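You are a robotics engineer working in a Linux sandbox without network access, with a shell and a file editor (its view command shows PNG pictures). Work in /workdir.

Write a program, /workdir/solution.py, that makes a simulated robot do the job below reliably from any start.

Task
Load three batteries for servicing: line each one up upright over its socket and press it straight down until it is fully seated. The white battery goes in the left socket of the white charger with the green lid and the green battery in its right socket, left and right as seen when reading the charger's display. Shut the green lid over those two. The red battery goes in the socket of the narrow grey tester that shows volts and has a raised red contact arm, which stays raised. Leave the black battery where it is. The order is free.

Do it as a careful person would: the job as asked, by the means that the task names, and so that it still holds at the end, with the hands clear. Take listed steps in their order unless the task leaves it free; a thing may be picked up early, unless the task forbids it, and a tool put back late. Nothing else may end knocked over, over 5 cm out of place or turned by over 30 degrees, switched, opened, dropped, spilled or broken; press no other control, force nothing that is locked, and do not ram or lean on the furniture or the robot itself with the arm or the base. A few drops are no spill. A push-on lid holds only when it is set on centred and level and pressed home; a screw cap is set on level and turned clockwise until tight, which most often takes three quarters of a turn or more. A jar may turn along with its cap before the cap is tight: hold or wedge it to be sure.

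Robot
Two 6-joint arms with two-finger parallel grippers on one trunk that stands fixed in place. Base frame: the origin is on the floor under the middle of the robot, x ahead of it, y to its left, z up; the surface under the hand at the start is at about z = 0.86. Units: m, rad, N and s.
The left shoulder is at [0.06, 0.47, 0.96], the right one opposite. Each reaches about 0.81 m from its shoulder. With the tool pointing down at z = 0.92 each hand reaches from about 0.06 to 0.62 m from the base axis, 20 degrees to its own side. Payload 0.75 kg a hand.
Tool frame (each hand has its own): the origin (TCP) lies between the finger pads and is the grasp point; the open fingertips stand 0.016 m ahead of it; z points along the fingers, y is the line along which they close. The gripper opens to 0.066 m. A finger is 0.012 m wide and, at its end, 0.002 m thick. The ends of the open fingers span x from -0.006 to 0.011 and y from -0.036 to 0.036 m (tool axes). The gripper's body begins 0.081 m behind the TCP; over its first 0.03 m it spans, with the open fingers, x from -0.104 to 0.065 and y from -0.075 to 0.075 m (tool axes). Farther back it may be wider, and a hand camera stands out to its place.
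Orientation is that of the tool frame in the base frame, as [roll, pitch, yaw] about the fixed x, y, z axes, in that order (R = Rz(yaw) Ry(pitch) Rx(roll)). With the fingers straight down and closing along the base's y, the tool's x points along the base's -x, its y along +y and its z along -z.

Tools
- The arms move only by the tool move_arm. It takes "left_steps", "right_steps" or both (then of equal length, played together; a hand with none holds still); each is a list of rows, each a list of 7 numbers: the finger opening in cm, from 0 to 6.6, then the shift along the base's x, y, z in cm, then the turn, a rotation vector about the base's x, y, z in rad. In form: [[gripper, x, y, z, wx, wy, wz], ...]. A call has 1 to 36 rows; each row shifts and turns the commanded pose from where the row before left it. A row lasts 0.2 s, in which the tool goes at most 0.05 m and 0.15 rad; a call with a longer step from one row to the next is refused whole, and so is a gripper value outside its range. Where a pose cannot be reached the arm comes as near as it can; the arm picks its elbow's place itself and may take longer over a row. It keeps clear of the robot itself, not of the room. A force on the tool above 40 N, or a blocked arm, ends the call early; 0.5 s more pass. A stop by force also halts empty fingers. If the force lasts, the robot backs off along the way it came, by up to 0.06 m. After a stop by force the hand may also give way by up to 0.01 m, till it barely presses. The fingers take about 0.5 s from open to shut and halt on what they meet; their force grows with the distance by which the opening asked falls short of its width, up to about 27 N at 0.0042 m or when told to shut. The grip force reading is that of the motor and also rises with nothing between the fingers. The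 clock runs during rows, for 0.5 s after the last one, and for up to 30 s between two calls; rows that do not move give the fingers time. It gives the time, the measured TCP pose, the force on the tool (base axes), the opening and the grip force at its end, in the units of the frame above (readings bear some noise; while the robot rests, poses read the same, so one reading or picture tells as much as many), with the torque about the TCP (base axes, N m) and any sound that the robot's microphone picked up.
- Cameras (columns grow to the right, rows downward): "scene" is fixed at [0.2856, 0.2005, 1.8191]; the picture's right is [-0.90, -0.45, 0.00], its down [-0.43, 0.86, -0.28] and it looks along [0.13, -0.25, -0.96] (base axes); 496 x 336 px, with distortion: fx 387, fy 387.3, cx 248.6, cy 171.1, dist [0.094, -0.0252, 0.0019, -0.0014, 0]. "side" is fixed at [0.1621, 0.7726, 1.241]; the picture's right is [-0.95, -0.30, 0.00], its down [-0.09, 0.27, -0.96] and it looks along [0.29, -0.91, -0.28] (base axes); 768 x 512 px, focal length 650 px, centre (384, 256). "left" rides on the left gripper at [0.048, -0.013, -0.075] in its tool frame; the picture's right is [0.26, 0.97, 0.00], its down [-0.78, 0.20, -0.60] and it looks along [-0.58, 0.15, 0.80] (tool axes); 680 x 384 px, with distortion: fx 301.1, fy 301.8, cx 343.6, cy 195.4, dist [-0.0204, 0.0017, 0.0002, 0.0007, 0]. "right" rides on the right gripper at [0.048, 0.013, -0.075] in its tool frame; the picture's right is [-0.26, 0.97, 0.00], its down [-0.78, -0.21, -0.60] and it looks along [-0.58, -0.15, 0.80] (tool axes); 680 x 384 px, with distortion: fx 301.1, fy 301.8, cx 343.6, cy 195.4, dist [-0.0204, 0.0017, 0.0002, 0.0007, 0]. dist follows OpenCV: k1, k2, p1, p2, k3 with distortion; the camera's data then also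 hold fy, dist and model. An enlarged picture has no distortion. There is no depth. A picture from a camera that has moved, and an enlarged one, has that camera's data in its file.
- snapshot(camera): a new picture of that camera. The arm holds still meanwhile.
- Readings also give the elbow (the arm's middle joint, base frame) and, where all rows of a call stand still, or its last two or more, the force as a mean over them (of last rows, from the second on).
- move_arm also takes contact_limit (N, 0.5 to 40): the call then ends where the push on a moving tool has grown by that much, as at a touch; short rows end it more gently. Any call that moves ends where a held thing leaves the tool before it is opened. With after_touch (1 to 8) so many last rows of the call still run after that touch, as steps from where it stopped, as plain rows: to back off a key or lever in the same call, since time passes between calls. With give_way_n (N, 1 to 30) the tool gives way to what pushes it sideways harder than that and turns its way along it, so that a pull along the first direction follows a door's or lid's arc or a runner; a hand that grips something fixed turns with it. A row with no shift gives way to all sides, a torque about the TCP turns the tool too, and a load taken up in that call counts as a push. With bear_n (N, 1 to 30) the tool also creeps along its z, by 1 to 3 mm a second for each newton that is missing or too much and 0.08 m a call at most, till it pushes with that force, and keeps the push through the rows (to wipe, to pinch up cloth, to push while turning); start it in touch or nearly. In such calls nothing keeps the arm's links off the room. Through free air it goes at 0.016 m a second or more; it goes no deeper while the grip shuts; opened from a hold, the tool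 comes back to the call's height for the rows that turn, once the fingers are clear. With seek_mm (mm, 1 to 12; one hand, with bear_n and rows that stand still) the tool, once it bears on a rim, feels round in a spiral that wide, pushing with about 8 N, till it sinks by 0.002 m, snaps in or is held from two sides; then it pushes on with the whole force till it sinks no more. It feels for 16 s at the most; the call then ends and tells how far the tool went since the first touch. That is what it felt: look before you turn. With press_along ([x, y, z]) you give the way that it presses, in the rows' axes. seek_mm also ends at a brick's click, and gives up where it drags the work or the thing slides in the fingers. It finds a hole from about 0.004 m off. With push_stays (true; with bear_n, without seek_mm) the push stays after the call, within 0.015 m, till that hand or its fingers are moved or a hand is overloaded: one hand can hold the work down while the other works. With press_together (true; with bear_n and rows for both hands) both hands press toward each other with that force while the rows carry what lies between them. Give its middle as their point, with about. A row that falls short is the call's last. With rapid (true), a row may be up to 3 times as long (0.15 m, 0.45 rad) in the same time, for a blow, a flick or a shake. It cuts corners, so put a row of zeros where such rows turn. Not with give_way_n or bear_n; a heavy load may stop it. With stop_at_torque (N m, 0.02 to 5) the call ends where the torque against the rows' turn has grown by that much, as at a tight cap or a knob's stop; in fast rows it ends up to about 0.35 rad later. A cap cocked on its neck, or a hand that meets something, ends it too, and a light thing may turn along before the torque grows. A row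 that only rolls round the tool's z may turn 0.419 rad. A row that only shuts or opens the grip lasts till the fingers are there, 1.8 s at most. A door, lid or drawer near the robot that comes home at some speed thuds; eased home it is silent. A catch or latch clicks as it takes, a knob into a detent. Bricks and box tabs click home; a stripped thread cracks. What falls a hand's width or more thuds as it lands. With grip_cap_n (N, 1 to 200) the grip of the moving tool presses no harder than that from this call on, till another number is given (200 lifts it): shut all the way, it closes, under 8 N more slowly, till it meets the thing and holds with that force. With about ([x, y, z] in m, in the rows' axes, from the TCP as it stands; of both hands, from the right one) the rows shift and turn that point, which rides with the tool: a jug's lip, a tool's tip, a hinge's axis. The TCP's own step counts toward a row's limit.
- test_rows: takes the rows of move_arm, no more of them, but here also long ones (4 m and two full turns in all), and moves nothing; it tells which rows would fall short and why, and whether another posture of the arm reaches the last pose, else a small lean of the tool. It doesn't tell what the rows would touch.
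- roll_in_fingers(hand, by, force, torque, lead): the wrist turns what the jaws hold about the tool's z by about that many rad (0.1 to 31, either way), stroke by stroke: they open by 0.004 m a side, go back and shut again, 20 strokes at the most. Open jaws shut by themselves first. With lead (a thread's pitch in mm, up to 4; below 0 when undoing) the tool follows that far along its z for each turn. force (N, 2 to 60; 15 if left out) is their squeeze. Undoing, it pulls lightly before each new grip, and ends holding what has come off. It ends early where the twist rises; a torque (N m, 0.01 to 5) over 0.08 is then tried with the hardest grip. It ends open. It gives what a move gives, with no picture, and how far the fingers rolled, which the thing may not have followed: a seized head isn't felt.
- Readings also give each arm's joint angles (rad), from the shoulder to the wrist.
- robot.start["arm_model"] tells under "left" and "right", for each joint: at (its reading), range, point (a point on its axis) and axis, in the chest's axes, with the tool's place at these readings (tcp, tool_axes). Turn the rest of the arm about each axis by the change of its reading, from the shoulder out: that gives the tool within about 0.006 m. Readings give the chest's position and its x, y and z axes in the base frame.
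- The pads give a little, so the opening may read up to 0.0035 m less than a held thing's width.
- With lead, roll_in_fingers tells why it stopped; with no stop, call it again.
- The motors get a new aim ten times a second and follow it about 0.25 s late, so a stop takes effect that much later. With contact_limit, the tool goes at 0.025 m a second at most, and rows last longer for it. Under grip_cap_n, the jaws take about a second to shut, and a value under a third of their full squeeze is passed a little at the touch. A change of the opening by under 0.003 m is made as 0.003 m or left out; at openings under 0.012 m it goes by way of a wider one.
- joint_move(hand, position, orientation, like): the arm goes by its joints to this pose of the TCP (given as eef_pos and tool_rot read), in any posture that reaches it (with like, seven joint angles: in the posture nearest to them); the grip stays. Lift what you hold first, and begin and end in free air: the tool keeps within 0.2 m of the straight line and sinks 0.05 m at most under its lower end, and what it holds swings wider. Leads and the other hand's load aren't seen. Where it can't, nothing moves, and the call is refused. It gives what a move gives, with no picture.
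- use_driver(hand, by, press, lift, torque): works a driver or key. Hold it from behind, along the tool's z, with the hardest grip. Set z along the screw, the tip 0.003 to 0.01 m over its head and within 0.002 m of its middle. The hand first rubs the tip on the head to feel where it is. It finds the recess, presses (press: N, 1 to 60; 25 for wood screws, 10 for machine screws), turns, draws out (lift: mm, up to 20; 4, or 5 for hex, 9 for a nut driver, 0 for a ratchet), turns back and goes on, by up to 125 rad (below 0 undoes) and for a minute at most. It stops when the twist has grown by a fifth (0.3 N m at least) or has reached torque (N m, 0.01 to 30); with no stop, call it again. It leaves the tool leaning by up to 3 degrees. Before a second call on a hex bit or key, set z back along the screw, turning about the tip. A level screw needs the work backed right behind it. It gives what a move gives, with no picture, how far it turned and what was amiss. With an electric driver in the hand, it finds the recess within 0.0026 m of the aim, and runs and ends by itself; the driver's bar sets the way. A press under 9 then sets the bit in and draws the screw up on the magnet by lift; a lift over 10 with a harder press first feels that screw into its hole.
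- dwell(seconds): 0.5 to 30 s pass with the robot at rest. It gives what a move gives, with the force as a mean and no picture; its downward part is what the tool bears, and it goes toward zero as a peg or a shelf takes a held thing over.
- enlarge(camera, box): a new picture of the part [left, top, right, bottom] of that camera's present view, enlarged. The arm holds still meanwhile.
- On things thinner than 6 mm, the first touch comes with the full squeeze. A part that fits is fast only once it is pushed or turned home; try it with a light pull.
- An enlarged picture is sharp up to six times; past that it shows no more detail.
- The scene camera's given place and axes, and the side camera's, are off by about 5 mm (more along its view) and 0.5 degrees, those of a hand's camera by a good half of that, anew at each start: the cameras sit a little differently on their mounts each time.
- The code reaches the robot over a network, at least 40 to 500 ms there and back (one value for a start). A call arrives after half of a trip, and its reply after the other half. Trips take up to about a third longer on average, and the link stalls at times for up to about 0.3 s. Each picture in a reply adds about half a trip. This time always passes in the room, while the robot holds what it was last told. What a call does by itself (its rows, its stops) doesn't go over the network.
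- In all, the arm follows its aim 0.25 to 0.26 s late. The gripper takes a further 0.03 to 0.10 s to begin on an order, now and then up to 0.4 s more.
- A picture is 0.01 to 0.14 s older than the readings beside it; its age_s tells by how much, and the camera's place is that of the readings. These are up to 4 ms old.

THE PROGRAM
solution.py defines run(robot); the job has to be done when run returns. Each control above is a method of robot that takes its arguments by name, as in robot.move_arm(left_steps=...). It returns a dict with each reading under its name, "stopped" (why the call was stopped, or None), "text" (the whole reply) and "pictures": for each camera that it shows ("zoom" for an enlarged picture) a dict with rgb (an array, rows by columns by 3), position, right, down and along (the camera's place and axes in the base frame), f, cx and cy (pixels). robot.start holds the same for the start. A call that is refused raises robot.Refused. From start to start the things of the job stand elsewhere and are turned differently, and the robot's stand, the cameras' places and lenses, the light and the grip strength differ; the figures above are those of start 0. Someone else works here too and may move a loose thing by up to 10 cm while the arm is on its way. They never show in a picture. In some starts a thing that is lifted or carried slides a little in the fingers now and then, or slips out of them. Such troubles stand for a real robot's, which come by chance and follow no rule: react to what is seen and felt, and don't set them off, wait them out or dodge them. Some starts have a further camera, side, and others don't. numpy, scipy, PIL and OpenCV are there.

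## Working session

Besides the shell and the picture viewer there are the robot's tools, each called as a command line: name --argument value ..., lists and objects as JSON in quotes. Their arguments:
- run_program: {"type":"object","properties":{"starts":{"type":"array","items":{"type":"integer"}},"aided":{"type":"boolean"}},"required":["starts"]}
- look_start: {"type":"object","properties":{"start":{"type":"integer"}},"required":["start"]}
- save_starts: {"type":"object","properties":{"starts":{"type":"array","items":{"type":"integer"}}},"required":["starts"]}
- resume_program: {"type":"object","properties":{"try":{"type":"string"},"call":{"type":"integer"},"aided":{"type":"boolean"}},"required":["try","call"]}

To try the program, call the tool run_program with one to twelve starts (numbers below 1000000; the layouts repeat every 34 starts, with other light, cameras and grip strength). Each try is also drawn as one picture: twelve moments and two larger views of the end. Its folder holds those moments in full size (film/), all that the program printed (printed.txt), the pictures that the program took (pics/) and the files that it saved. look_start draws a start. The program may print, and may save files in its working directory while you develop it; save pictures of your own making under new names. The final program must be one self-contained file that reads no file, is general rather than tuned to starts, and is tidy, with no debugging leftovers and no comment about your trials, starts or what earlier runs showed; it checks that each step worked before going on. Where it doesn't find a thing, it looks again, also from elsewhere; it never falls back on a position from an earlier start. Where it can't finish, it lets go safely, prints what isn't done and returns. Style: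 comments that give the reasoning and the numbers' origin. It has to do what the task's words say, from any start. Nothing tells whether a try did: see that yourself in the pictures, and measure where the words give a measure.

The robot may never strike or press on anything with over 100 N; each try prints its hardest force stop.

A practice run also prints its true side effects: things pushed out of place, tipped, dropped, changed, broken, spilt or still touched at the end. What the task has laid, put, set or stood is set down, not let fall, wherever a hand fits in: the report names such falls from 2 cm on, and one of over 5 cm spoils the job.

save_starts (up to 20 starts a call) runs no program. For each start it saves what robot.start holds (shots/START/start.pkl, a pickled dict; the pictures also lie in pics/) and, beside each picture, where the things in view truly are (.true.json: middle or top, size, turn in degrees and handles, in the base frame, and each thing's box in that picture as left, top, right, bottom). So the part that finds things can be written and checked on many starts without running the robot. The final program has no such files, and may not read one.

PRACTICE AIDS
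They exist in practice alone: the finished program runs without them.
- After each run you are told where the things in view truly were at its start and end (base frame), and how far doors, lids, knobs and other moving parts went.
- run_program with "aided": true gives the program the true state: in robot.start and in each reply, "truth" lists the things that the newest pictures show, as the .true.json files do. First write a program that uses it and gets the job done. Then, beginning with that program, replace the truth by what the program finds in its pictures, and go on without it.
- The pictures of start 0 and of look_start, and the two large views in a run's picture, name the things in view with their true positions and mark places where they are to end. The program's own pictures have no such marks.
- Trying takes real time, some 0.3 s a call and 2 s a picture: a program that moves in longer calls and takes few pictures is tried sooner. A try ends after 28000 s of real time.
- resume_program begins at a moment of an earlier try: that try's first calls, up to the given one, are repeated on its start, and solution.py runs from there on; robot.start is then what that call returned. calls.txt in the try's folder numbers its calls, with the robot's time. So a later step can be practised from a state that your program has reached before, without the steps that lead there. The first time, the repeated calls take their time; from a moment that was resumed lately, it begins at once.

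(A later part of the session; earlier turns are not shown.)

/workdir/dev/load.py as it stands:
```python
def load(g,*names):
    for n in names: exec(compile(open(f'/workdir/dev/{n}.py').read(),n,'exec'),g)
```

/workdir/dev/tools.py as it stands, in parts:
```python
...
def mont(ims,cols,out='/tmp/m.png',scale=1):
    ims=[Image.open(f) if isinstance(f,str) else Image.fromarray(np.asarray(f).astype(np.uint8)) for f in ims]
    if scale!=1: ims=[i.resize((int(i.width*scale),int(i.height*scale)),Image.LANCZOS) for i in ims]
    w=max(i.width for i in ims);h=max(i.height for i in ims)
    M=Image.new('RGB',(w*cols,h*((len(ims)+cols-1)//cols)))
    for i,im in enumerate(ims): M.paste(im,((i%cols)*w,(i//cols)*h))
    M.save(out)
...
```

View /tmp/m.png

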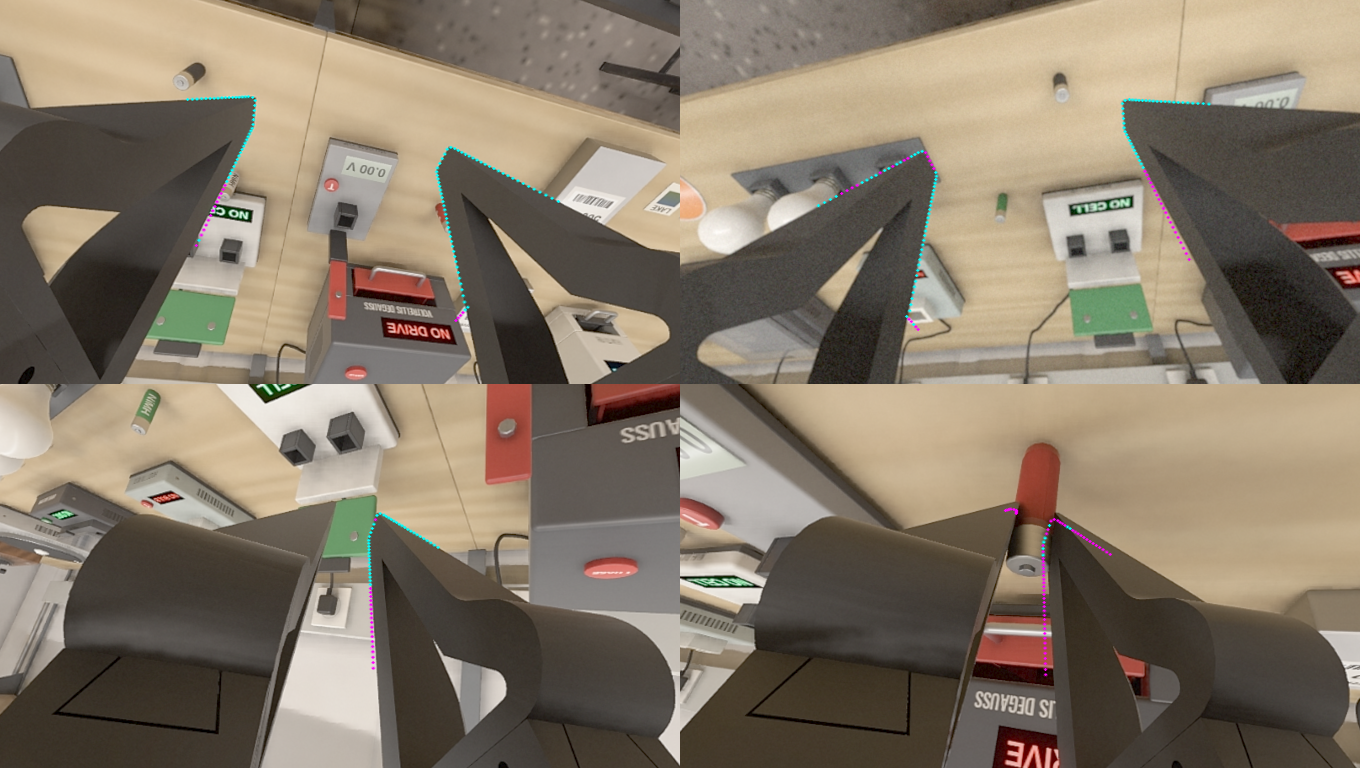

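```bash
cd /workdir; ls; ls dev runs; wc -l dev/*.py
```

```text
dev
lay.py
lay2.py
pics
runs
shots
solution.py
start0
dev:
an1.py
an2.py
base0.py
fing.py
fing2.py
fitdims.py
genfit.py
kin.py
load.py
mont.py
p_geom.py
p_head.py
p_shapes.py
p_view.py
tools.py

runs:
003_start0
004_start0
005_start0
006_start0
   21 dev/an1.py
   12 dev/an2.py
   39 dev/base0.py
   16 dev/fing.py
   30 dev/fing2.py
   62 dev/fitdims.py
   35 dev/genfit.py
   21 dev/kin.py
    2 dev/load.py
   10 dev/mont.py
   55 dev/p_geom.py
   10 dev/p_head.py
   98 dev/p_shapes.py
  151 dev/p_view.py
   32 dev/tools.py
  594 total
```

```bash
cd /workdir/dev; for f in p_head.py p_geom.py p_shapes.py p_view.py load.py; do echo "#### $f"; cat $f; done
```

```text
#### p_head.py
import collections
import copy
import itertools

import cv2
import numpy as np
from scipy.linalg import block_diag
from scipy.ndimage import gaussian_filter1d
from scipy.spatial import ConvexHull
from scipy.spatial.transform import Rotation
#### p_geom.py
# ----------------------------------------------------------------------------------------------
# Geometry
# ----------------------------------------------------------------------------------------------
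UP = np.array([0.0, 0.0, 1.0])


def unit(v):
    v = np.asarray(v, float)
    return v / np.maximum(np.linalg.norm(v, axis=-1, keepdims=True), 1e-12)


def turn(vector):
    return Rotation.from_rotvec(vector).as_matrix()


def turn_of(matrix):
    return Rotation.from_matrix(matrix).as_rotvec()


def about_y(a):
    return np.array([[np.cos(a), 0, np.sin(a)], [0, 1, 0], [-np.sin(a), 0, np.cos(a)]])


def about_z(a):
    return np.array([[np.cos(a), -np.sin(a), 0], [np.sin(a), np.cos(a), 0], [0, 0, 1]])


def turn_between(a, b):
    """The shortest turn that takes direction a to direction b."""
    axis = np.cross(a, b)
    return turn(unit(axis) * np.arctan2(np.linalg.norm(axis), np.dot(a, b)))


class Pose:
    """A rigid placement: pose(x) = R x + p."""

    def __init__(self, p=(0, 0, 0), R=np.eye(3)):
        self.p, self.R = np.array(p, float), np.array(R, float)

    def __call__(self, points):
        return np.asarray(points, float) @ self.R.T + self.p

    def __matmul__(self, other):
        return Pose(self(other.p), self.R @ other.R)

    def inv(self):
        return Pose(-self.R.T @ self.p, self.R.T)

    def shifted(self, d):
        return Pose(self.p + d, self.R)

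    def nudged(self, step, pivot):
        """Shifted by step[:3] and turned by the rotation vector step[3:] about the point pivot."""
        R = turn(step[3:])
        return Pose(pivot + R @ (self.p - pivot) + step[:3], R @ self.R)
#### p_shapes.py
# ----------------------------------------------------------------------------------------------
# Shapes: each can be hit by rays, and gives its outline as seen from a point
# ----------------------------------------------------------------------------------------------
def spaced(a, b, step):
    n = max(1, int(np.linalg.norm(b - a) / step))
    return a + np.outer((np.arange(n) + 0.5) / n, b - a)


class Hull:
    """A convex solid, given by its corners, with its edges rounded by `bevel`."""

    def __init__(self, corners, colour, bevel=0.0, weight=1.0, pose=None):
        self.colour, self.bevel, self.weight, self.pose = colour, bevel, weight, pose or Pose()
        corners = np.array(corners, float)
        hull = ConvexHull(corners)
        self.corners, planes = corners, hull.equations
        self.edges = [(corners[np.intersect1d(hull.simplices[i], hull.simplices[j])], planes[[i, j]])
                      for i, near in enumerate(hull.neighbors) for j in near
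                      if j > i and planes[i, :3] @ planes[j, :3] < 0.999]
        self.planes = np.unique(planes.round(7), axis=0) - [0, 0, 0, bevel]
        if bevel:
            # A chamfer along each edge stands for its rounding when rays are cast.
            normals = unit([faces[:, :3].sum(0) for _, faces in self.edges])
            offsets = -(corners @ normals.T).max(0) - bevel
            self.planes = np.vstack([self.planes, np.c_[normals, offsets]])

    def placed(self, pose):
        twin = copy.copy(self)
        twin.pose = pose @ self.pose
        return twin

    def middle(self):
        return self.pose(self.corners.mean(0))

    def hit(self, eye, rays):
        """Distance along each ray to the solid (inf for a miss)."""
        height = self.planes[:, :3] @ self.pose.inv()(eye) + self.planes[:, 3]
        slope = rays @ self.pose.R @ self.planes[:, :3].T
        t = -height / np.where(slope == 0, 1e-12, slope)
        enter, leave = np.where(slope < 0, t, 0).max(1), np.where(slope < 0, np.inf, t).min(1)
        return np.where(enter < leave, enter, np.inf)

    def outline(self, eye, step):
        """Points of the silhouette, and the outward normal at each."""
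        eye, points, normals = self.pose.inv()(eye), [], []
        for (a, b), faces in self.edges:
            facing = faces[:, :3] @ eye + faces[:, 3] - self.bevel
            if facing[0] * facing[1] < 0:
                n = unit(np.cross(b - a, eye - a))
                n *= np.sign(n @ (a - self.corners.mean(0)))
                line = spaced(a, b, step) + self.bevel * n
                points.append(line)
                normals.append(np.tile(n, (len(line), 1)))
        return self.pose(np.vstack(points)), np.vstack(normals) @ self.pose.R.T


def box(xs, ys, zs, colour, bevel=0.0, weight=1.0, pose=None):
    spans = [(low + bevel, high - bevel) for low, high in (xs, ys, zs)]
    return Hull(list(itertools.product(*spans)), colour, bevel, weight, pose)


class Rod(Hull):
    """A round solid along z."""

    def __init__(self, radius, zs, colour, weight=1.0, pose=None):
        self.radius, self.zs = radius, zs
        self.colour, self.weight, self.pose = colour, weight, pose or Pose()
        self.corners = np.outer(zs, UP)
        a = np.arange(24) * np.pi / 12
        self.planes = np.vstack([np.c_[np.cos(a), np.sin(a), 0 * a, 0 * a - radius],
                                 [[0, 0, -1, zs[0]], [0, 0, 1, -zs[1]]]])

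    def outline(self, eye, step):
        eye, r = self.pose.inv()(eye), self.radius
        toward, half = np.arctan2(eye[1], eye[0]), np.arccos(min(1.0, r / np.hypot(*eye[:2])))
        points, normals = [], []
        for a in (toward - half, toward + half):
            n = np.array([np.cos(a), np.sin(a), 0])
            points.append(spaced(r * n + self.zs[0] * UP, r * n + self.zs[1] * UP, step))
            normals.append(np.tile(n, (len(points[-1]), 1)))
        # Of an end that faces the eye the far arc is silhouette, of one that doesn't the near arc.
        for z, out in zip(self.zs, (-1, 1)):
            faces = (eye[2] - z) * out > 0
            middle, span = (toward + np.pi, np.pi - half) if faces else (toward, half)
            count = max(3, int(2 * span * r / step))
            a = middle + span * ((np.arange(count) + 0.5) / count * 2 - 1)
            rim = np.c_[r * np.cos(a), r * np.sin(a), 0 * a + z]
            n = unit(np.cross(np.c_[-np.sin(a), np.cos(a), 0 * a], eye - rim))
            points.append(rim)
            normals.append(n * np.sign(((rim - np.mean(self.zs) * UP) * n).sum(1))[:, None])
        return self.pose(np.vstack(points)), np.vstack(normals) @ self.pose.R.T


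def cast(shapes, eye, rays):
    """For each ray the distance to the first shape it meets, and that shape's index (-1: none)."""
    depths = np.array([s.hit(eye, rays) for s in shapes])
    nearest = depths.min(0)
    return nearest, np.where(np.isfinite(nearest), depths.argmin(0), -1)
#### p_view.py
# ----------------------------------------------------------------------------------------------
# Pictures
# ----------------------------------------------------------------------------------------------
class View:
    """A picture without its lens distortion, and the camera's pose as given with it."""

    def __init__(self, picture):
        rgb = np.ascontiguousarray(picture["rgb"]).astype(np.float32)
        self.f = np.array([picture["f"], picture.get("fy", picture["f"])], float)
        self.centre = np.array([picture["cx"], picture["cy"]]) - 0.5  # pixel middles lie at +0.5
        self.size = np.array(rgb.shape[1::-1])
        self.valid = np.ones(rgb.shape[:2], bool)
        if picture.get("dist") is not None:
            K = np.array([[self.f[0], 0, self.centre[0]], [0, self.f[1], self.centre[1]], [0, 0, 1]])
            maps = cv2.initUndistortRectifyMap(K, np.array(picture["dist"], float), None, K,
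                                               tuple(int(n) for n in self.size), cv2.CV_32FC1)
            rgb = cv2.remap(rgb, *maps, cv2.INTER_CUBIC, borderMode=cv2.BORDER_REPLICATE)
            self.valid = np.all([(m >= 0) & (m <= n - 1) for m, n in zip(maps, self.size)], axis=0)
        self.rgb = np.clip(rgb, 0, 255)
        u, _, vt = np.linalg.svd(np.array([picture["right"], picture["down"], picture["along"]]).T)
        self.given = Pose(picture["position"], u @ vt)
        self._slopes = {}

    def pixels(self, local):
        """Where points in the camera's frame show."""
        return local[..., :2] / np.maximum(local[..., 2:], 1e-4) * self.f + self.centre

    def rays(self, pixels):
        flat = (np.asarray(pixels, float) - self.centre) / self.f
        return unit(np.concatenate([flat, np.ones_like(flat[..., :1])], axis=-1))

    def shows(self, pixels, margin=3):
        inside = np.all((pixels >= margin) & (pixels <= self.size - 1 - margin), axis=-1)
        at = np.clip(pixels, 0, self.size - 1).astype(int)
        return inside & self.valid[at[..., 1], at[..., 0]]

    def slopes(self, blur):
        """Colour gradients (x then y, three channels each) of the picture blurred by so many pixels.

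        They are relative to the local brightness and saturate at about a 25 % step, so that an edge
        counts alike in any light and a strong edge cannot outvote several fair ones.
        """
        if blur not in self._slopes:
            smooth = cv2.GaussianBlur(self.rgb, (0, 0), blur)
            g = np.dstack([cv2.Sobel(smooth, -1, 1, 0), cv2.Sobel(smooth, -1, 0, 1)]) * (2.5 * blur / 8)
            knee = 0.25 * (cv2.GaussianBlur(smooth.mean(2), (0, 0), 2 * blur) + 25) * np.sqrt(3)
            self._slopes[blur] = g / np.sqrt((g * g).sum(2) + knee * knee)[..., None]
        return self._slopes[blur]


def sample(image, pixels):
    """Bilinear values of the image at pixels (any leading shape); zero outside it."""
    flat = pixels.reshape(-1, 2).astype(np.float32)
    grid = np.zeros((-(-len(flat) // 1000) * 1000, 2), np.float32)  # remap takes no long rows
    grid[:len(flat)] = flat
    values = cv2.remap(image, grid.reshape(-1, 1000, 2), None, cv2.INTER_LINEAR)
    return values.reshape(len(grid), -1)[:len(flat)].reshape(*pixels.shape[:-1], -1)


class Edges:
    """The visible outline points of some shapes (in the camera's frame), with the colour step expected
    across each. `others` may hide them or lie behind them; where nothing does, the bench shows."""

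    def __init__(self, view, shapes, others=(), spacing=5.0):
        eye, everything = np.zeros(3), [*shapes, *others]
        parts = [(i, *s.outline(eye, spacing * np.linalg.norm(s.middle()) / view.f[0]))
                 for i, s in enumerate(shapes) if s.weight and s.middle()[2] > 0.015]
        parts = parts or [(0, np.zeros((0, 3)), np.zeros((0, 3)))]
        owner = np.concatenate([np.full(len(p), i) for i, p, _ in parts])
        points, outward = (np.vstack([part[k] for part in parts]) for k in (1, 2))
        pixels = view.pixels(points)
        normals = unit(outward[:, :2] / view.f)
        keep = (points[:, 2] > 0.015) & view.shows(pixels)
        owner, points, pixels, normals = owner[keep], points[keep], pixels[keep], normals[keep]
        # An outline point shows if its own shape lies just inside it and nothing nearer just outside.
        _, inner = cast(everything, eye, view.rays(pixels - 1.2 * normals))
        depth, outer = cast(everything, eye, view.rays(pixels + 1.2 * normals))
        colours = np.array([s.colour for s in everything] + [WOOD], float)
        step = colours[outer] - colours[owner]
        contrast = np.linalg.norm(step, axis=1) / np.linalg.norm(colours[outer] + colours[owner] + 50, axis=1)
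        keep = (inner == owner) & (depth > np.linalg.norm(points, axis=1) - 0.0025) & (contrast > 0.08)
        self.owner, self.points, self.pixels, self.normals = owner[keep], points[keep], pixels[keep], normals[keep]
        self.step = unit(step[keep])
        self.weight = np.array([s.weight for s in shapes])[self.owner] * np.minimum(1, contrast[keep] / 0.2)
        self.pattern = np.hstack([self.normals[:, :1] * self.step, self.normals[:, 1:] * self.step])

    def __len__(self):
        return len(self.points)

    def agreement(self, view, blur, pixels=None):
        """How well the picture's gradients match the expected ones, point by point (1 at best)."""
        pixels = self.pixels if pixels is None else pixels
        at = np.rint(np.clip(pixels, 0, view.size - 1)).astype(int)
        seen = view.slopes(blur)[at[..., 1], at[..., 0]]
        return (seen * self.pattern).sum(-1) * np.all(np.abs(at - pixels) < 1, axis=-1)

    def offsets(self, view, reach):
        """How far along its normal the picture's edge lies from each point, and how clear it is (0 to 1)."""
        t = np.arange(-reach - 3, reach + 3.01, 0.5)
        line = self.pixels[:, None] + t[:, None] * self.normals[:, None]
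        side = self.normals[:, None, ::-1] * [1, -1]
        colour = sum(sample(view.rgb, line + k * side) for k in (-1.5, 0, 1.5)) / 3
        slope = gaussian_filter1d(colour, 2.0, axis=1, order=1, mode="nearest") * 2
        along = (slope * self.step[:, None]).sum(2)
        strength = along.clip(0) * (along / (np.linalg.norm(slope, axis=2) + 1e-6)) ** 2
        peak = (strength[:, 1:-1] >= strength[:, :-2]) & (strength[:, 1:-1] > strength[:, 2:])
        knee = 0.04 * (gaussian_filter1d(colour.mean(2), 4.0, axis=1, mode="nearest") + 25)
        clear = (strength ** 2 / (strength ** 2 + knee ** 2))[:, 1:-1] * peak * (np.abs(t[1:-1]) <= reach)
        clear *= view.shows(line[:, 1:-1], 2)
        best = (clear * np.exp(-0.5 * (t[1:-1] / reach) ** 2)).argmax(1)
        rows = np.arange(len(self))
        a, b, c = (along[rows, best + k] for k in range(3))
        fine = np.clip(0.5 * (a - c) / np.minimum(a - 2 * b + c, -1e-6), -1, 1)
        return t[best + 1] + 0.5 * fine, clear[rows, best]

    def jacobian(self, view, pivot):
        """Pixels along the normal for a shift, and a turn about pivot, of the shapes (camera axes)."""
        m = self.normals * view.f
        g = np.c_[m, -(m * self.points[:, :2]).sum(1) / self.points[:, 2]] / self.points[:, 2:]
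        return np.hstack([g, np.cross(self.points - pivot, g)])


Fit = collections.namedtuple("Fit", "pose share spread count")


def refine(view, shapes, pose, prior, sigma, others=(), reaches=(8, 5, 3, 2, 2), pivot=(0, 0, 0)):
    """Fit the pose (in the camera's frame) of a set of shapes to the picture's edges.

    sigma: how far the pose may lie from `prior`, as three shifts and three turns in the shapes' own
    axes about their point `pivot`. Gives the pose, the share of the outline that was found within
    1.5 pixels of it, the covariance of those six numbers and the number of outline points.
    """
    share, covariance, count = 0.0, np.diag(np.square(sigma)), 0
    for reach in reaches:
        edges = Edges(view, [s.placed(pose) for s in shapes], others)
        count = len(edges)
        if count < 8:
            return Fit(pose, 0.0, covariance, count)
        gap, clear = edges.offsets(view, reach)
        axes, centre = block_diag(prior.R, prior.R), pose(pivot)
        J = edges.jacobian(view, centre) @ axes
        off = np.r_[centre - prior(pivot), turn_of(pose.R @ prior.R.T)] @ axes
        stiff, step = 1 / np.square(sigma), np.zeros(6)
        # Neighbouring points share their errors, so each counts as being good to 1.5 pixels only.
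        for scale in np.array([1.0, 0.6, 0.4, 0.3, 0.3]) * reach:
            w = edges.weight * clear / (1 + ((gap - J @ step) / scale) ** 2) ** 2 / 1.5 ** 2
            covariance = np.linalg.inv(J.T @ (w[:, None] * J) + np.diag(stiff))
            step = covariance @ (J.T @ (w * gap) - stiff * off)
        pose = pose.nudged(axes @ step, centre)
        share = np.average(clear * (np.abs(gap - J @ step) < 1.5), weights=edges.weight)
    return Fit(pose, share, covariance, count)
#### load.py
def load(g,*names):
    for n in names: exec(compile(open(f'/workdir/dev/{n}.py').read(),n,'exec'),g)
```

```bash
cd /workdir/dev; for f in tools.py kin.py base0.py genfit.py fitdims.py fing2.py; do echo "#### $f"; cat $f; done
```

```text
#### tools.py
import pickle,json,glob,os
from PIL import Image
np.set_printoptions(precision=4,suppress=True,linewidth=200)
def loadpic(path):
    d=json.load(open(path.replace('.png','.json'))); d['rgb']=np.array(Image.open(path).convert('RGB')); return d
def draw(view,shapes,others=(),up=1,reach=2,img=None,gain=1):
    im=img if img is not None else cv2.resize(np.clip(255*(view.rgb/255)**(1/gain),0,255).astype(np.uint8),None,fx=up,fy=up,interpolation=cv2.INTER_CUBIC)
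    e=Edges(view,shapes,others)
    if len(e)==0: return im
    gap,clear=e.offsets(view,reach)
    for p,g,c in zip(e.pixels,gap,clear):
        col=(0,255,255) if (c>.5 and abs(g)<1) else (255,0,255)
        cv2.circle(im,tuple(int(v) for v in np.rint(((p+.5)*up-.5)*16)),14,col,-1,cv2.LINE_AA,4)
    return im
def mont(ims,cols,out='/tmp/m.png',scale=1):
    ims=[Image.open(f) if isinstance(f,str) else Image.fromarray(np.asarray(f).astype(np.uint8)) for f in ims]
    if scale!=1: ims=[i.resize((int(i.width*scale),int(i.height*scale)),Image.LANCZOS) for i in ims]
    w=max(i.width for i in ims);h=max(i.height for i in ims)
    M=Image.new('RGB',(w*cols,h*((len(ims)+cols-1)//cols)))
    for i,im in enumerate(ims): M.paste(im,((i%cols)*w,(i//cols)*h))
    M.save(out)
def truth(s):
    out=[];seen=set()
    for f in sorted(glob.glob(f'/workdir/shots/{s}/pics/*.true.json')):
        for t in json.load(open(f))['things']:
            key=(t['name'],tuple(t.get('centre',t.get('top'))))
            if key not in seen: seen.add(key); out.append(t)
    g=lambda n:[np.array(t['centre']) for t in out if t['name']==n]
    w=[np.array(t['top']) for t in out if t['name']=='battery charger first well'][0]
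    c=w-[.02,.03,.022]; r=g('rechargeable battery'); a=g('alkaline battery')
    r=sorted(r,key=lambda p:-p[1]); a=sorted(a,key=lambda p:-p[1]); f=lambda p:np.r_[p[:2],.86]
    return dict(charger=c,tester=c+[-.1,.17,0],white=f(r[0]),green=f(r[1]),red=f(a[0]),black=c+[-.21,-.02,0])
#### kin.py
import numpy as np
from scipy.spatial.transform import Rotation as Rot
L1,L2,L3,KN=np.hypot(.3,.06),.3,.2,np.arctan2(.06,.3)
SH={'left':np.array([.06,.47,.96]),'right':np.array([.06,-.47,.96])}
def Rz(a): c,s=np.cos(a),np.sin(a); return np.array([[c,-s,0],[s,c,0],[0,0,1]])
def Ry(a): c,s=np.cos(a),np.sin(a); return np.array([[c,0,s],[0,1,0],[-s,0,c]])
# own convention: q=[waist heading, upper arm from vertical, elbow bend, roll, pitch, roll]
def fk(h,q,full=False):
    R1=Rz(q[0]); R2=R1@Ry(q[1]); e=SH[h]+L1*R2[:,2]; R3=R2@Ry(q[2]); w=e+L2*R3[:,2]
    R4=R3@Rz(q[3]); R5=R4@Ry(q[4]); R=R5@Rz(q[5]); p=w+L3*R[:,2]
    if not full: return p,R
    ax=[R1[:,2],R1[:,1],R1[:,1],R3[:,2],R4[:,1],R[:,2]]; pt=[SH[h],SH[h],e,w,w,w]
    J=np.array([np.r_[np.cross(a,p-o),a] for a,o in zip(ax,pt)]).T
    return p,R,J
def ik(h,p,R):
    w=p-L3*R[:,2]-SH[h]; r=np.hypot(w[0],w[1]); d=np.linalg.norm(w)
    c=(d*d-L1*L1-L2*L2)/(2*L1*L2)
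    if abs(c)>1: return None
    q3=np.arccos(c); q1=np.arctan2(w[1],w[0]); q2=np.arctan2(r,w[2])-np.arctan2(L2*np.sin(q3),L1+L2*c)
    M=(Rz(q1)@Ry(q2+q3)).T@R
    return np.array([q1,q2,q3,np.arctan2(M[1,2],M[0,2]),np.arccos(np.clip(M[2,2],-1,1)),np.arctan2(M[2,1],-M[2,0])])
#### base0.py
import numpy as np, time, pickle
from scipy.spatial.transform import Rotation as Rot
np.set_printoptions(precision=4,suppress=True,linewidth=200)
def toolR(head,tilt,roll=0):
    return Rot.from_euler('ZY',[head,-tilt]).as_matrix()@np.diag([-1.,1,-1])@Rot.from_euler('z',roll).as_matrix()
class Bot:
    def __init__(s,robot):
        s.r=robot; s.last=robot.start; s.log=[]
        s.cmd={h:s.pose(h) for h in('left','right')}; s.g={h:s.last[h+'_finger_gap']*100 for h in('left','right')}
    def pose(s,h):
        return np.array(s.last[h+'_eef_pos']),Rot.from_euler('xyz',s.last[h+'_tool_rot']).as_matrix()
    def move(s,h,rows,**k):
        s.last=s.r.move_arm(**{h+'_steps':[[float(v) for v in r] for r in rows]},**k)
        s.log.append(('move',h,rows,{a:b for a,b in s.last.items() if a not in('pictures',)}))
        ex=[(a,b) for a,b in s.last.items() if a not in s.r.start and 'allow' not in a and 'mean' not in a]
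        if s.last['stopped'] or ex: print('  !!',s.last['stopped'],ex)
        return s.last
    def goto(s,h,p,R=None,step=.03,still=2,g=None,quiet=False,**k):
        p0,R0=s.cmd[h]; R=R0 if R is None else R
        if g is not None: s.g[h]=g
        p=np.array(p,float); d=p-p0; w=Rot.from_matrix(R@R0.T).as_rotvec()
        n=max(1,int(np.ceil(max(np.linalg.norm(d)/step,np.linalg.norm(w)/.12))))
        s.move(h,[[s.g[h],*(d/n*100),*(w/n)]]*n+[[s.g[h],0,0,0,0,0,0]]*still,**k)
        s.cmd[h]=(p,R)
        if not quiet: s.rep(h)
    def rep(s,h):
        p,R=s.cmd[h]; pm,Rm=s.pose(h)
        print(h,'t',s.last['time_s'],'cmd',p,'err mm',np.round((pm-p)*1000,1),'deg',np.round(np.degrees(Rot.from_matrix(Rm@R.T).as_rotvec()),1),'F',s.last[h+'_contact_force'],'q',s.last[h+'_joint angles'],'gap',s.last[h+'_finger_gap'],s.last[h+'_gripper_force'])
    def pic(s,c,box=None,tag=''):
        r=s.r.snapshot(camera=c) if box is None else s.r.enlarge(camera=c,box=[int(b) for b in box])
        p=list(r['pictures'].values())[0]
        s.log.append(('pic',c,tag,box,p,{a:b for a,b in s.last.items() if a!='pictures'},r.get('truth')))
        return p
    def zoom_at(s,c,P,half):
        cam=s.r.start['pictures'][c]; d=np.array(P)-cam['position']; z=d@cam['along']
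        u=cam['cx']+cam['f']*(d@cam['right'])/z; v=cam['cy']+cam['f']*(d@cam['down'])/z
        H,W=cam['rgb'].shape[:2]; hh=half*cam['f']/z; hw=hh*W/H
        return s.pic(c,[max(0,u-hw),max(0,v-hh),min(W,u+hw),min(H,v+hh)])
    def save(s): pickle.dump(s.log,open('log.pkl','wb'))
#### genfit.py
def fit_dims(D,keys,items,reaches,reg=.3):
    """items: dicts with view, make(D)->(shapes,others), pose, prior, sigma, pivot"""
    K=len(keys)
    for reach in reaches:
        H=np.zeros((K+6*len(items),)*2); b=np.zeros(len(H)); sh=[]
        for n,it in enumerate(items):
            v,p=it['view'],it['pose']; M,O=it['make'](D); Ms=[it['make']({**D,k:D[k]+.05})[0] for k in keys]
            e=Edges(v,[s.placed(p) for s in M],[s.placed(p) for s in O]); gap,clear=e.offsets(v,reach)
            J=np.zeros((len(e),K+6)); p0=it['prior']; axes=block_diag(p0.R,p0.R); J[:,K:]=e.jacobian(v,p(it['pivot']))@axes
            g=e.jacobian(v,np.zeros(3))[:,:3]
            for o in np.unique(e.owner):
                idx=np.where(e.owner==o)[0]; s0=M[o].placed(p)
                for k in range(K):
                    s1=Ms[k][o].placed(p)
                    if isinstance(s0,Rod):
                        l=s0.pose.inv()(e.points[idx]); t=(l[:,2]-s0.zs[0])/(s0.zs[1]-s0.zs[0])
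                        l1=np.c_[l[:,:2]*s1.radius/s0.radius,s1.zs[0]+t*(s1.zs[1]-s1.zs[0])]; d=s1.pose(l1)-e.points[idx]
                    else:
                        c0=s0.pose(s0.corners); c1=s1.pose(s1.corners)
                        if np.abs(c1-c0).max()<1e-9: continue
                        pairs=[(np.argmin(np.linalg.norm(s0.corners-a,axis=1)),np.argmin(np.linalg.norm(s0.corners-b_,axis=1))) for (a,b_),_ in s0.edges]
                        A=c0[[i for i,_ in pairs]];B=c0[[j for _,j in pairs]]; P=e.points[idx][:,None]
                        t=(((P-A)*(B-A)).sum(-1)/((B-A)**2).sum(-1)).clip(0,1); w=np.linalg.norm(A+t[...,None]*(B-A)-P,axis=-1).argmin(1); t=t[np.arange(len(idx)),w][:,None]
                        pr=np.array(pairs)[w]; d=(1-t)*(c1-c0)[pr[:,0]]+t*(c1-c0)[pr[:,1]]
                    J[idx,k]=(g[idx]*d).sum(1)/.05
            w=e.weight*clear/(1+(gap/(reach*.5))**2)**2
            ix=np.r_[:K,K+6*n:K+6*n+6]
            H[np.ix_(ix,ix)]+=J.T@(w[:,None]*J); b[ix]+=J.T@(w*gap)
            st=1/np.square(it['sigma']); off=np.r_[p(it['pivot'])-p0(it['pivot']),turn_of(p.R@p0.R.T)]@axes
            sl=slice(K+6*n,K+6*n+6); H[sl,sl]+=np.diag(st); b[sl]-=st*off; it['off']=off; sh.append(np.average(clear*(abs(gap)<1),weights=e.weight))
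        H[:K,:K]+=np.eye(K)*reg; x=np.linalg.solve(H,b)
        for k,dv in zip(keys,x): D[k]+=dv
        for n,it in enumerate(items): it['pose']=it['pose'].nudged(block_diag(it['prior'].R,it['prior'].R)@x[K+6*n:K+6*n+6],it['pose'](it['pivot']))
    sd=np.sqrt(np.diag(np.linalg.inv(H)))
    print({k:f'{D[k]:.2f}({s:.2f})' for k,s in zip(keys,sd)},np.round(sh,2))
#### fitdims.py
import sys; sys.path.insert(0,'/workdir/dev')
from load import load; load(globals(),'p_head','p_geom','p_shapes','p_view','tools')
WOOD=(175,135,85); BLACK=(38,34,31); WHITE=(195,182,168); WALL=(170,160,150); GREY=(118,108,102); GREEN=(52,100,42); RED=(160,40,28); LCD=(160,160,130); SCREEN=(8,14,6)
D=dict(so=13,sh=42,sr=1,br=4,bx=65,by=65,pl=65.5,pz=5,wx0=50,wx1=62,wy=45,wz=73,wr=2,dx0=-54,dx1=-30,dy0=-42,dy1=42,
 l0=2,l1=68,ly=45,lz0=-3,lz1=3,lr=2,h0=66,h1=80,hy=18,hz0=0,hz1=8,
 tbx=70,tby=42.5,tr=3,tplx=70.5,tply=43,px0=50,px1=62,py=10,pz1=76,tdx0=-58,tdx1=-34,tdy0=-24,tdy1=34,ar0=0,ar1=66,ay=8,az0=-2.5,az1=2.5,btr=8,btz=28,bz0=4)
if os.path.exists('/tmp/D.json'): D.update(json.load(open('/tmp/D.json')))
def models(D):
    d={k:v/1000 for k,v in D.items()}; g=type('o',(),d)
    sock=lambda x,y:box((x-g.so,x+g.so),(y-g.soy,y+g.soy),(.022,g.sh),BLACK,g.sr)
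    lid=Pose([.062,0,.076],about_y(np.radians(100.2))@about_z(np.pi))
    arm=Pose([.062,0,.079],about_y(np.radians(100.1))@about_z(np.pi))
    ch=[sock(.02,.03),sock(.02,-.03),box((-g.bx,g.bx),(-g.by,g.by),(g.bz0,.022),WHITE,g.br),box((-g.pl,g.pl),(-g.pl,g.pl),(g.pz0,g.pz),BLACK,.001),
        box((g.wx0,g.wx1),(-g.wy,g.wy),(.02,g.wz),WALL,g.wr),box((g.dx0,g.dx1),(g.dy0,g.dy1),(.0219,.0224),SCREEN),
        box((g.l0,g.l1),(-g.ly,g.ly),(g.lz0,g.lz1),GREEN,g.lr,pose=lid),box((g.h0,g.h1),(-g.hy,g.hy),(g.hz0,g.hz1),BLACK,.0015,pose=lid)]
    te=[sock(.02,0),box((-g.tbx,g.tbx),(-g.tby,g.tby),(g.bz0,.022),GREY,g.tr),box((-g.tplx,g.tplx),(-g.tply,g.tply),(g.pz0,g.pz),BLACK,.001),
        box((g.px0,g.px1),(-g.py,g.py),(.022,g.pz1),BLACK,.0015),box((g.tdx0,g.tdx1),(g.tdy0,g.tdy1),(.0219,.0224),LCD),
        box((g.ar0,g.ar1),(-g.ay,g.ay),(g.az0,g.az1),RED,.0015,pose=arm),Rod(g.btr,(.022,g.btz),RED,pose=Pose([-.018,-.028,0]))]
    return [s.placed(Pose([.55,0,.86])) for s in ch]+[s.placed(Pose([.45,.17,.86])) for s in te]
def coarse(v,shapes,pose,rad):
    e=Edges(v,[s.placed(pose) for s in shapes],spacing=8)
    g=np.arange(-rad,rad+1,2.); sh=np.stack(np.meshgrid(g,g),-1).reshape(-1,2); best=None
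    c=e.pixels.mean(0)
    for a in np.radians([-6,-4,-2,0,2,4,6]):
        px=(e.pixels-c)@about_z(a)[:2,:2].T+c
        sc=e.agreement(v,3.0,px[None]+sh[:,None])@e.weight
        if best is None or sc.max()>best[0]: best=(sc.max(),a,sh[sc.argmax()])
    r0=v.rays(c); R=turn_between(r0,v.rays(c+best[2]))@turn(r0*best[1])
    return Pose(R=R)@pose
if __name__=='__main__':
    fs=[f'runs/006_start0/pics/{n}.png' for n in ['004_zoom','005_zoom','006_zoom','007_zoom','012_zoom','015_zoom','022_zoom','046_zoom','047_zoom']]+[f'runs/003_start0/pics/{n}.png' for n in ['001_zoom','002_zoom','003_zoom','004_zoom']]+['runs/004_start0/pics/019_left.png','runs/006_start0/pics/014_right.png','runs/006_start0/pics/021_left.png']
    V=[View(loadpic(f)) for f in fs]; M=models(D); P=[];piv=np.array([.52,.05,.89])
    for v in V:
        p0=v.given.inv(); p=coarse(v,M,p0,70)
        fit=refine(v,M,p,p0,[.01]*3+([.05]*3 if v.f[0]<1000 else [.01]*3),reaches=(12,8,6,4),pivot=v.given.p); P.append(fit.pose); print(round(fit.share,2),fit.count,end='; ')
    keys=[k for k in D if k not in('sr','wr','lr','h0')]; K=len(keys)
    for it,reach in enumerate([8,6,5,4,3,3,2,2,2,2]):
        M=models(D); H=np.zeros((K+6*len(V),)*2); b=np.zeros(len(H)); Ms=[models({**D,k:D[k]+.05}) for k in keys]
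        for n,(v,p) in enumerate(zip(V,P)):
            S=[s.placed(p) for s in M]; e=Edges(v,S); gap,clear=e.offsets(v,reach)
            J=np.zeros((len(e),len(H))); axes=block_diag(p.R,p.R); J[:,K+6*n:K+6*n+6]=e.jacobian(v,p(v.given.p))@axes
            g=e.jacobian(v,np.zeros(3))[:,:3]; nn=unit(g)
            def support(s,idx):
                if isinstance(s,Rod):
                    l=nn[idx]@p.R@s.pose.R; return (p(s.pose(s.corners))@nn[idx].T).max(0)+s.radius*np.hypot(l[:,0],l[:,1])
                return (p(s.pose(s.corners))@nn[idx].T).max(0)+s.bevel
            for o in np.unique(e.owner):
                idx=e.owner==o; s0=support(M[o],idx)
                for k in range(K): J[idx,k]=(support(Ms[k][o],idx)-s0)/.05*np.linalg.norm(g[idx],axis=1)
            w=clear/(1+(gap/(reach*.5))**2)**2
            H+=J.T@(w[:,None]*J); b+=J.T@(w*gap)
            st=1/np.square([.004]*3+([.06]*3 if v.f[0]<1000 else [.01]*3)); p0=v.given.inv(); off=np.r_[p(v.given.p)-p0(v.given.p),turn_of(p.R@p0.R.T)]@axes
            sl=slice(K+6*n,K+6*n+6); H[sl,sl]+=np.diag(st); b[sl]-=st*off
        H[:K,:K]+=np.eye(K)*.3; x=np.linalg.solve(H,b)
        for k,dv in zip(keys,x): D[k]=D[k] if k in('wr','lr') else max(D[k]+dv,.3) if k in('sr','br','wr','lr','tr') else D[k]+dv
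        D['lr']=min(D['lr'],(D['lz1']-D['lz0'])/2-.2)
        P=[p.nudged(block_diag(p.R,p.R)@x[K+6*n:K+6*n+6],p(v.given.p)) for n,(v,p) in enumerate(zip(V,P))]
    sd=np.sqrt(np.diag(np.linalg.inv(H)))
    print(); print({k:f'{D[k]:.1f}({s:.1f})' for k,s in zip(keys,sd)}); json.dump(D,open('/tmp/D.json','w'))
    M=models(D)
    for f,v,p in zip(fs,V,P): c=p.inv(); print(f[-12:],np.round((c.p-v.given.p)*1000,1),np.round(np.degrees(turn_of(c.R@v.given.R.T)),2))
    mont([draw(V[i],[s.placed(P[i]) for s in M],gain=1.5) for i in (2,8,7,13)],2)
#### fing2.py
import sys; sys.path.insert(0,'/workdir/dev')
from load import load; load(globals(),'p_head','p_geom','p_shapes','p_view','tools','genfit')
WOOD=(175,135,85); DARK=(30,26,22)
def mount(h):
    s=1 if h=='left' else -1
    al=unit([-.5770,.1528*s,.8022]); r=unit([.2560*s,.9667,0]); d=unit(np.cross(al,r)); r=np.cross(d,al)
    return Pose([.048,-.013*s,-.075],np.array([r,d,al]).T)
def fingers(D,gap):
    g=type('o',(),{k:v/1000 for k,v in D.items()}); S=[];O=[]
    for s in(1,-1):
        c=[(x,s*(gap/2+y),z) for xs,ys,z in(((g.xa,g.xb),(g.y0,g.y1),g.zt),((g.xA,g.xB),(g.Y0,g.Y1),-.03)) for x in xs for y in ys]
        S.append(Hull(c,DARK))
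        O.append(box((g.kx0,g.kx1),sorted((s*(gap/2+g.ky0),s*(gap/2+g.ky1))),(-.075,g.kz),DARK,.007))
    return S,O
D=dict(xa=-6,xb=6,y0=0,y1=2,zt=16,xA=-22,xB=22,Y0=0,Y1=18,kx0=-29,kx1=29,ky0=0,ky1=25,kz=-29)
items=[]
for s in range(0,34):
    d=pickle.load(open(f'shots/{s}/start.pkl','rb'))
    for h in('left','right'):
        v=View(d['pictures'][h]); p0=mount(h).inv()
        items.append(dict(view=v,make=lambda D:fingers(D,.066),pose=p0,prior=p0,sigma=[.001]*3+[.002]*3,pivot=mount(h).p))
items=items[:40]
for f,gap in(('runs/004_start0/pics/012_left.png',.0139),('runs/006_start0/pics/033_left.png',.0122)):
    items.append(dict(view=View(loadpic(f)),make=lambda D,gap=gap:fingers(D,gap),pose=mount('left').inv(),prior=mount('left').inv(),sigma=[.001]*3+[.002]*3,pivot=mount('left').p))
fit_dims(D,['xa','xb','y0','y1','zt','xA','xB','Y0','Y1'],items,[25,15,10,6,4,3,2,2],reg=3)
off=np.array([it['off'] for it in items]); print(off.mean(0)*1000,off.std(0)*1000); print(off[[0,-2,-1]]*1000)
def dr(it):
    S,O=it['make'](D); im=draw(it['view'],[s.placed(it['pose']) for s in S],[s.placed(it['pose']) for s in O],gain=1.7)
    return draw(it['view'],[s.placed(it['pose']) for s in O],[s.placed(it['pose']) for s in S],img=im)
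mont([dr(items[i]) for i in(0,7,-2,-1)],2)
```

View /workdir/start0/pics/000_scene.png

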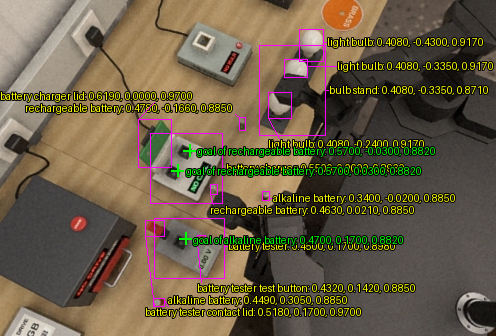

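```bash
cd /workdir; ls runs/006_start0 runs/006_start0/pics | tr '\n' ' '; python3 - <<'E'
import sys; sys.path.insert(0,'dev')
from load import load; load(globals(),'p_head','p_geom','tools')
mont([f'runs/006_start0/pics/{n}.png' for n in ['024_left','029_left','033_left','042_left','035_zoom','046_zoom']],2)
E
cat /tmp/D.json
```

```text
runs/006_start0: calls.txt film film.png log.pkl pics printed.txt solution.py  runs/006_start0/pics: 000_left.json 000_left.png 000_right.json 000_right.png 000_scene.json 000_scene.png 000_side.json 000_side.png 004_zoom.json 004_zoom.png 005_zoom.json 005_zoom.png 006_zoom.json 006_zoom.png 007_zoom.json 007_zoom.png 008_zoom.json 008_zoom.png 011_right.json 011_right.png 012_zoom.json 012_zoom.png 014_right.json 014_right.png 015_zoom.json 015_zoom.png 021_left.json 021_left.png 022_zoom.json 022_zoom.png 024_left.json 024_left.png 027_left.json 027_left.png 029_left.json 029_left.png 030_zoom.json 030_zoom.png 033_left.json 033_left.png 034_zoom.json 034_zoom.png 035_zoom.json 035_zoom.png 037_left.json 037_left.png 040_left.json 040_left.png 042_left.json 042_left.png 044_left.json 044_left.png 046_zoom.json 046_zoom.png 047_zoom.json 047_zoom.png 048_zoom.json 048_zoom.png {"so": 12.947595220279789, "sh": 43.76083744967217, "sr": 0.8, "br": 4.7778449308674835, "bx": 64.97576150050631, "by": 65.02852353443204, "pl": 64.78739523238433, "pz": 9.768488234844757, "wx0": 51.47434611811314, "wx1": 66.15099017264541, "wy": 49.32670367877243, "wz": 73.24443773174659, "wr": 2, "dx0": -53.30602716435421, "dx1": -29.96144985180633, "dy0": -32.428874988929266, "dy1": 51.160313465935126, "l0": 0.6926058920614448, "l1": 62.21297756687995, "ly": 49.646084653709345, "lz0": -3.096199144418248, "lz1": 4.278182375643924, "lr": 2, "h0": 62, "h1": 78.26335807538658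, "hy": 24.814760495644503, "hz0": -1.9217513797060766, "hz1": 3.387446210762254, "tbx": 70.04861518504758, "tby": 42.44737888359915, "tr": 2.4217679947615447, "tplx": 70.08402800109278, "tply": 42.95810174869502, "px0": 56.145374935785426, "px1": 67.85703836688847, "py": 11.79093132841392, "pz1": 75.70123977836656, "tdx0": -60.78689827043118, "tdx1": -34.931672417060184, "tdy0": -20.190507069073185, "tdy1": 42.340681678216534, "ar0": -3.741903371088564, "ar1": 66.86296854225934, "ay": 9.819869854623455, "az0": -2.461247485312091, "az1": 2.8485191774148895, "btr": 8.65763930179164, "btz": 27.456676629274305, "bz0": 5.6062321234991925, "soy": 12.939195006813213, "pz0": 2.130398853280951}
```

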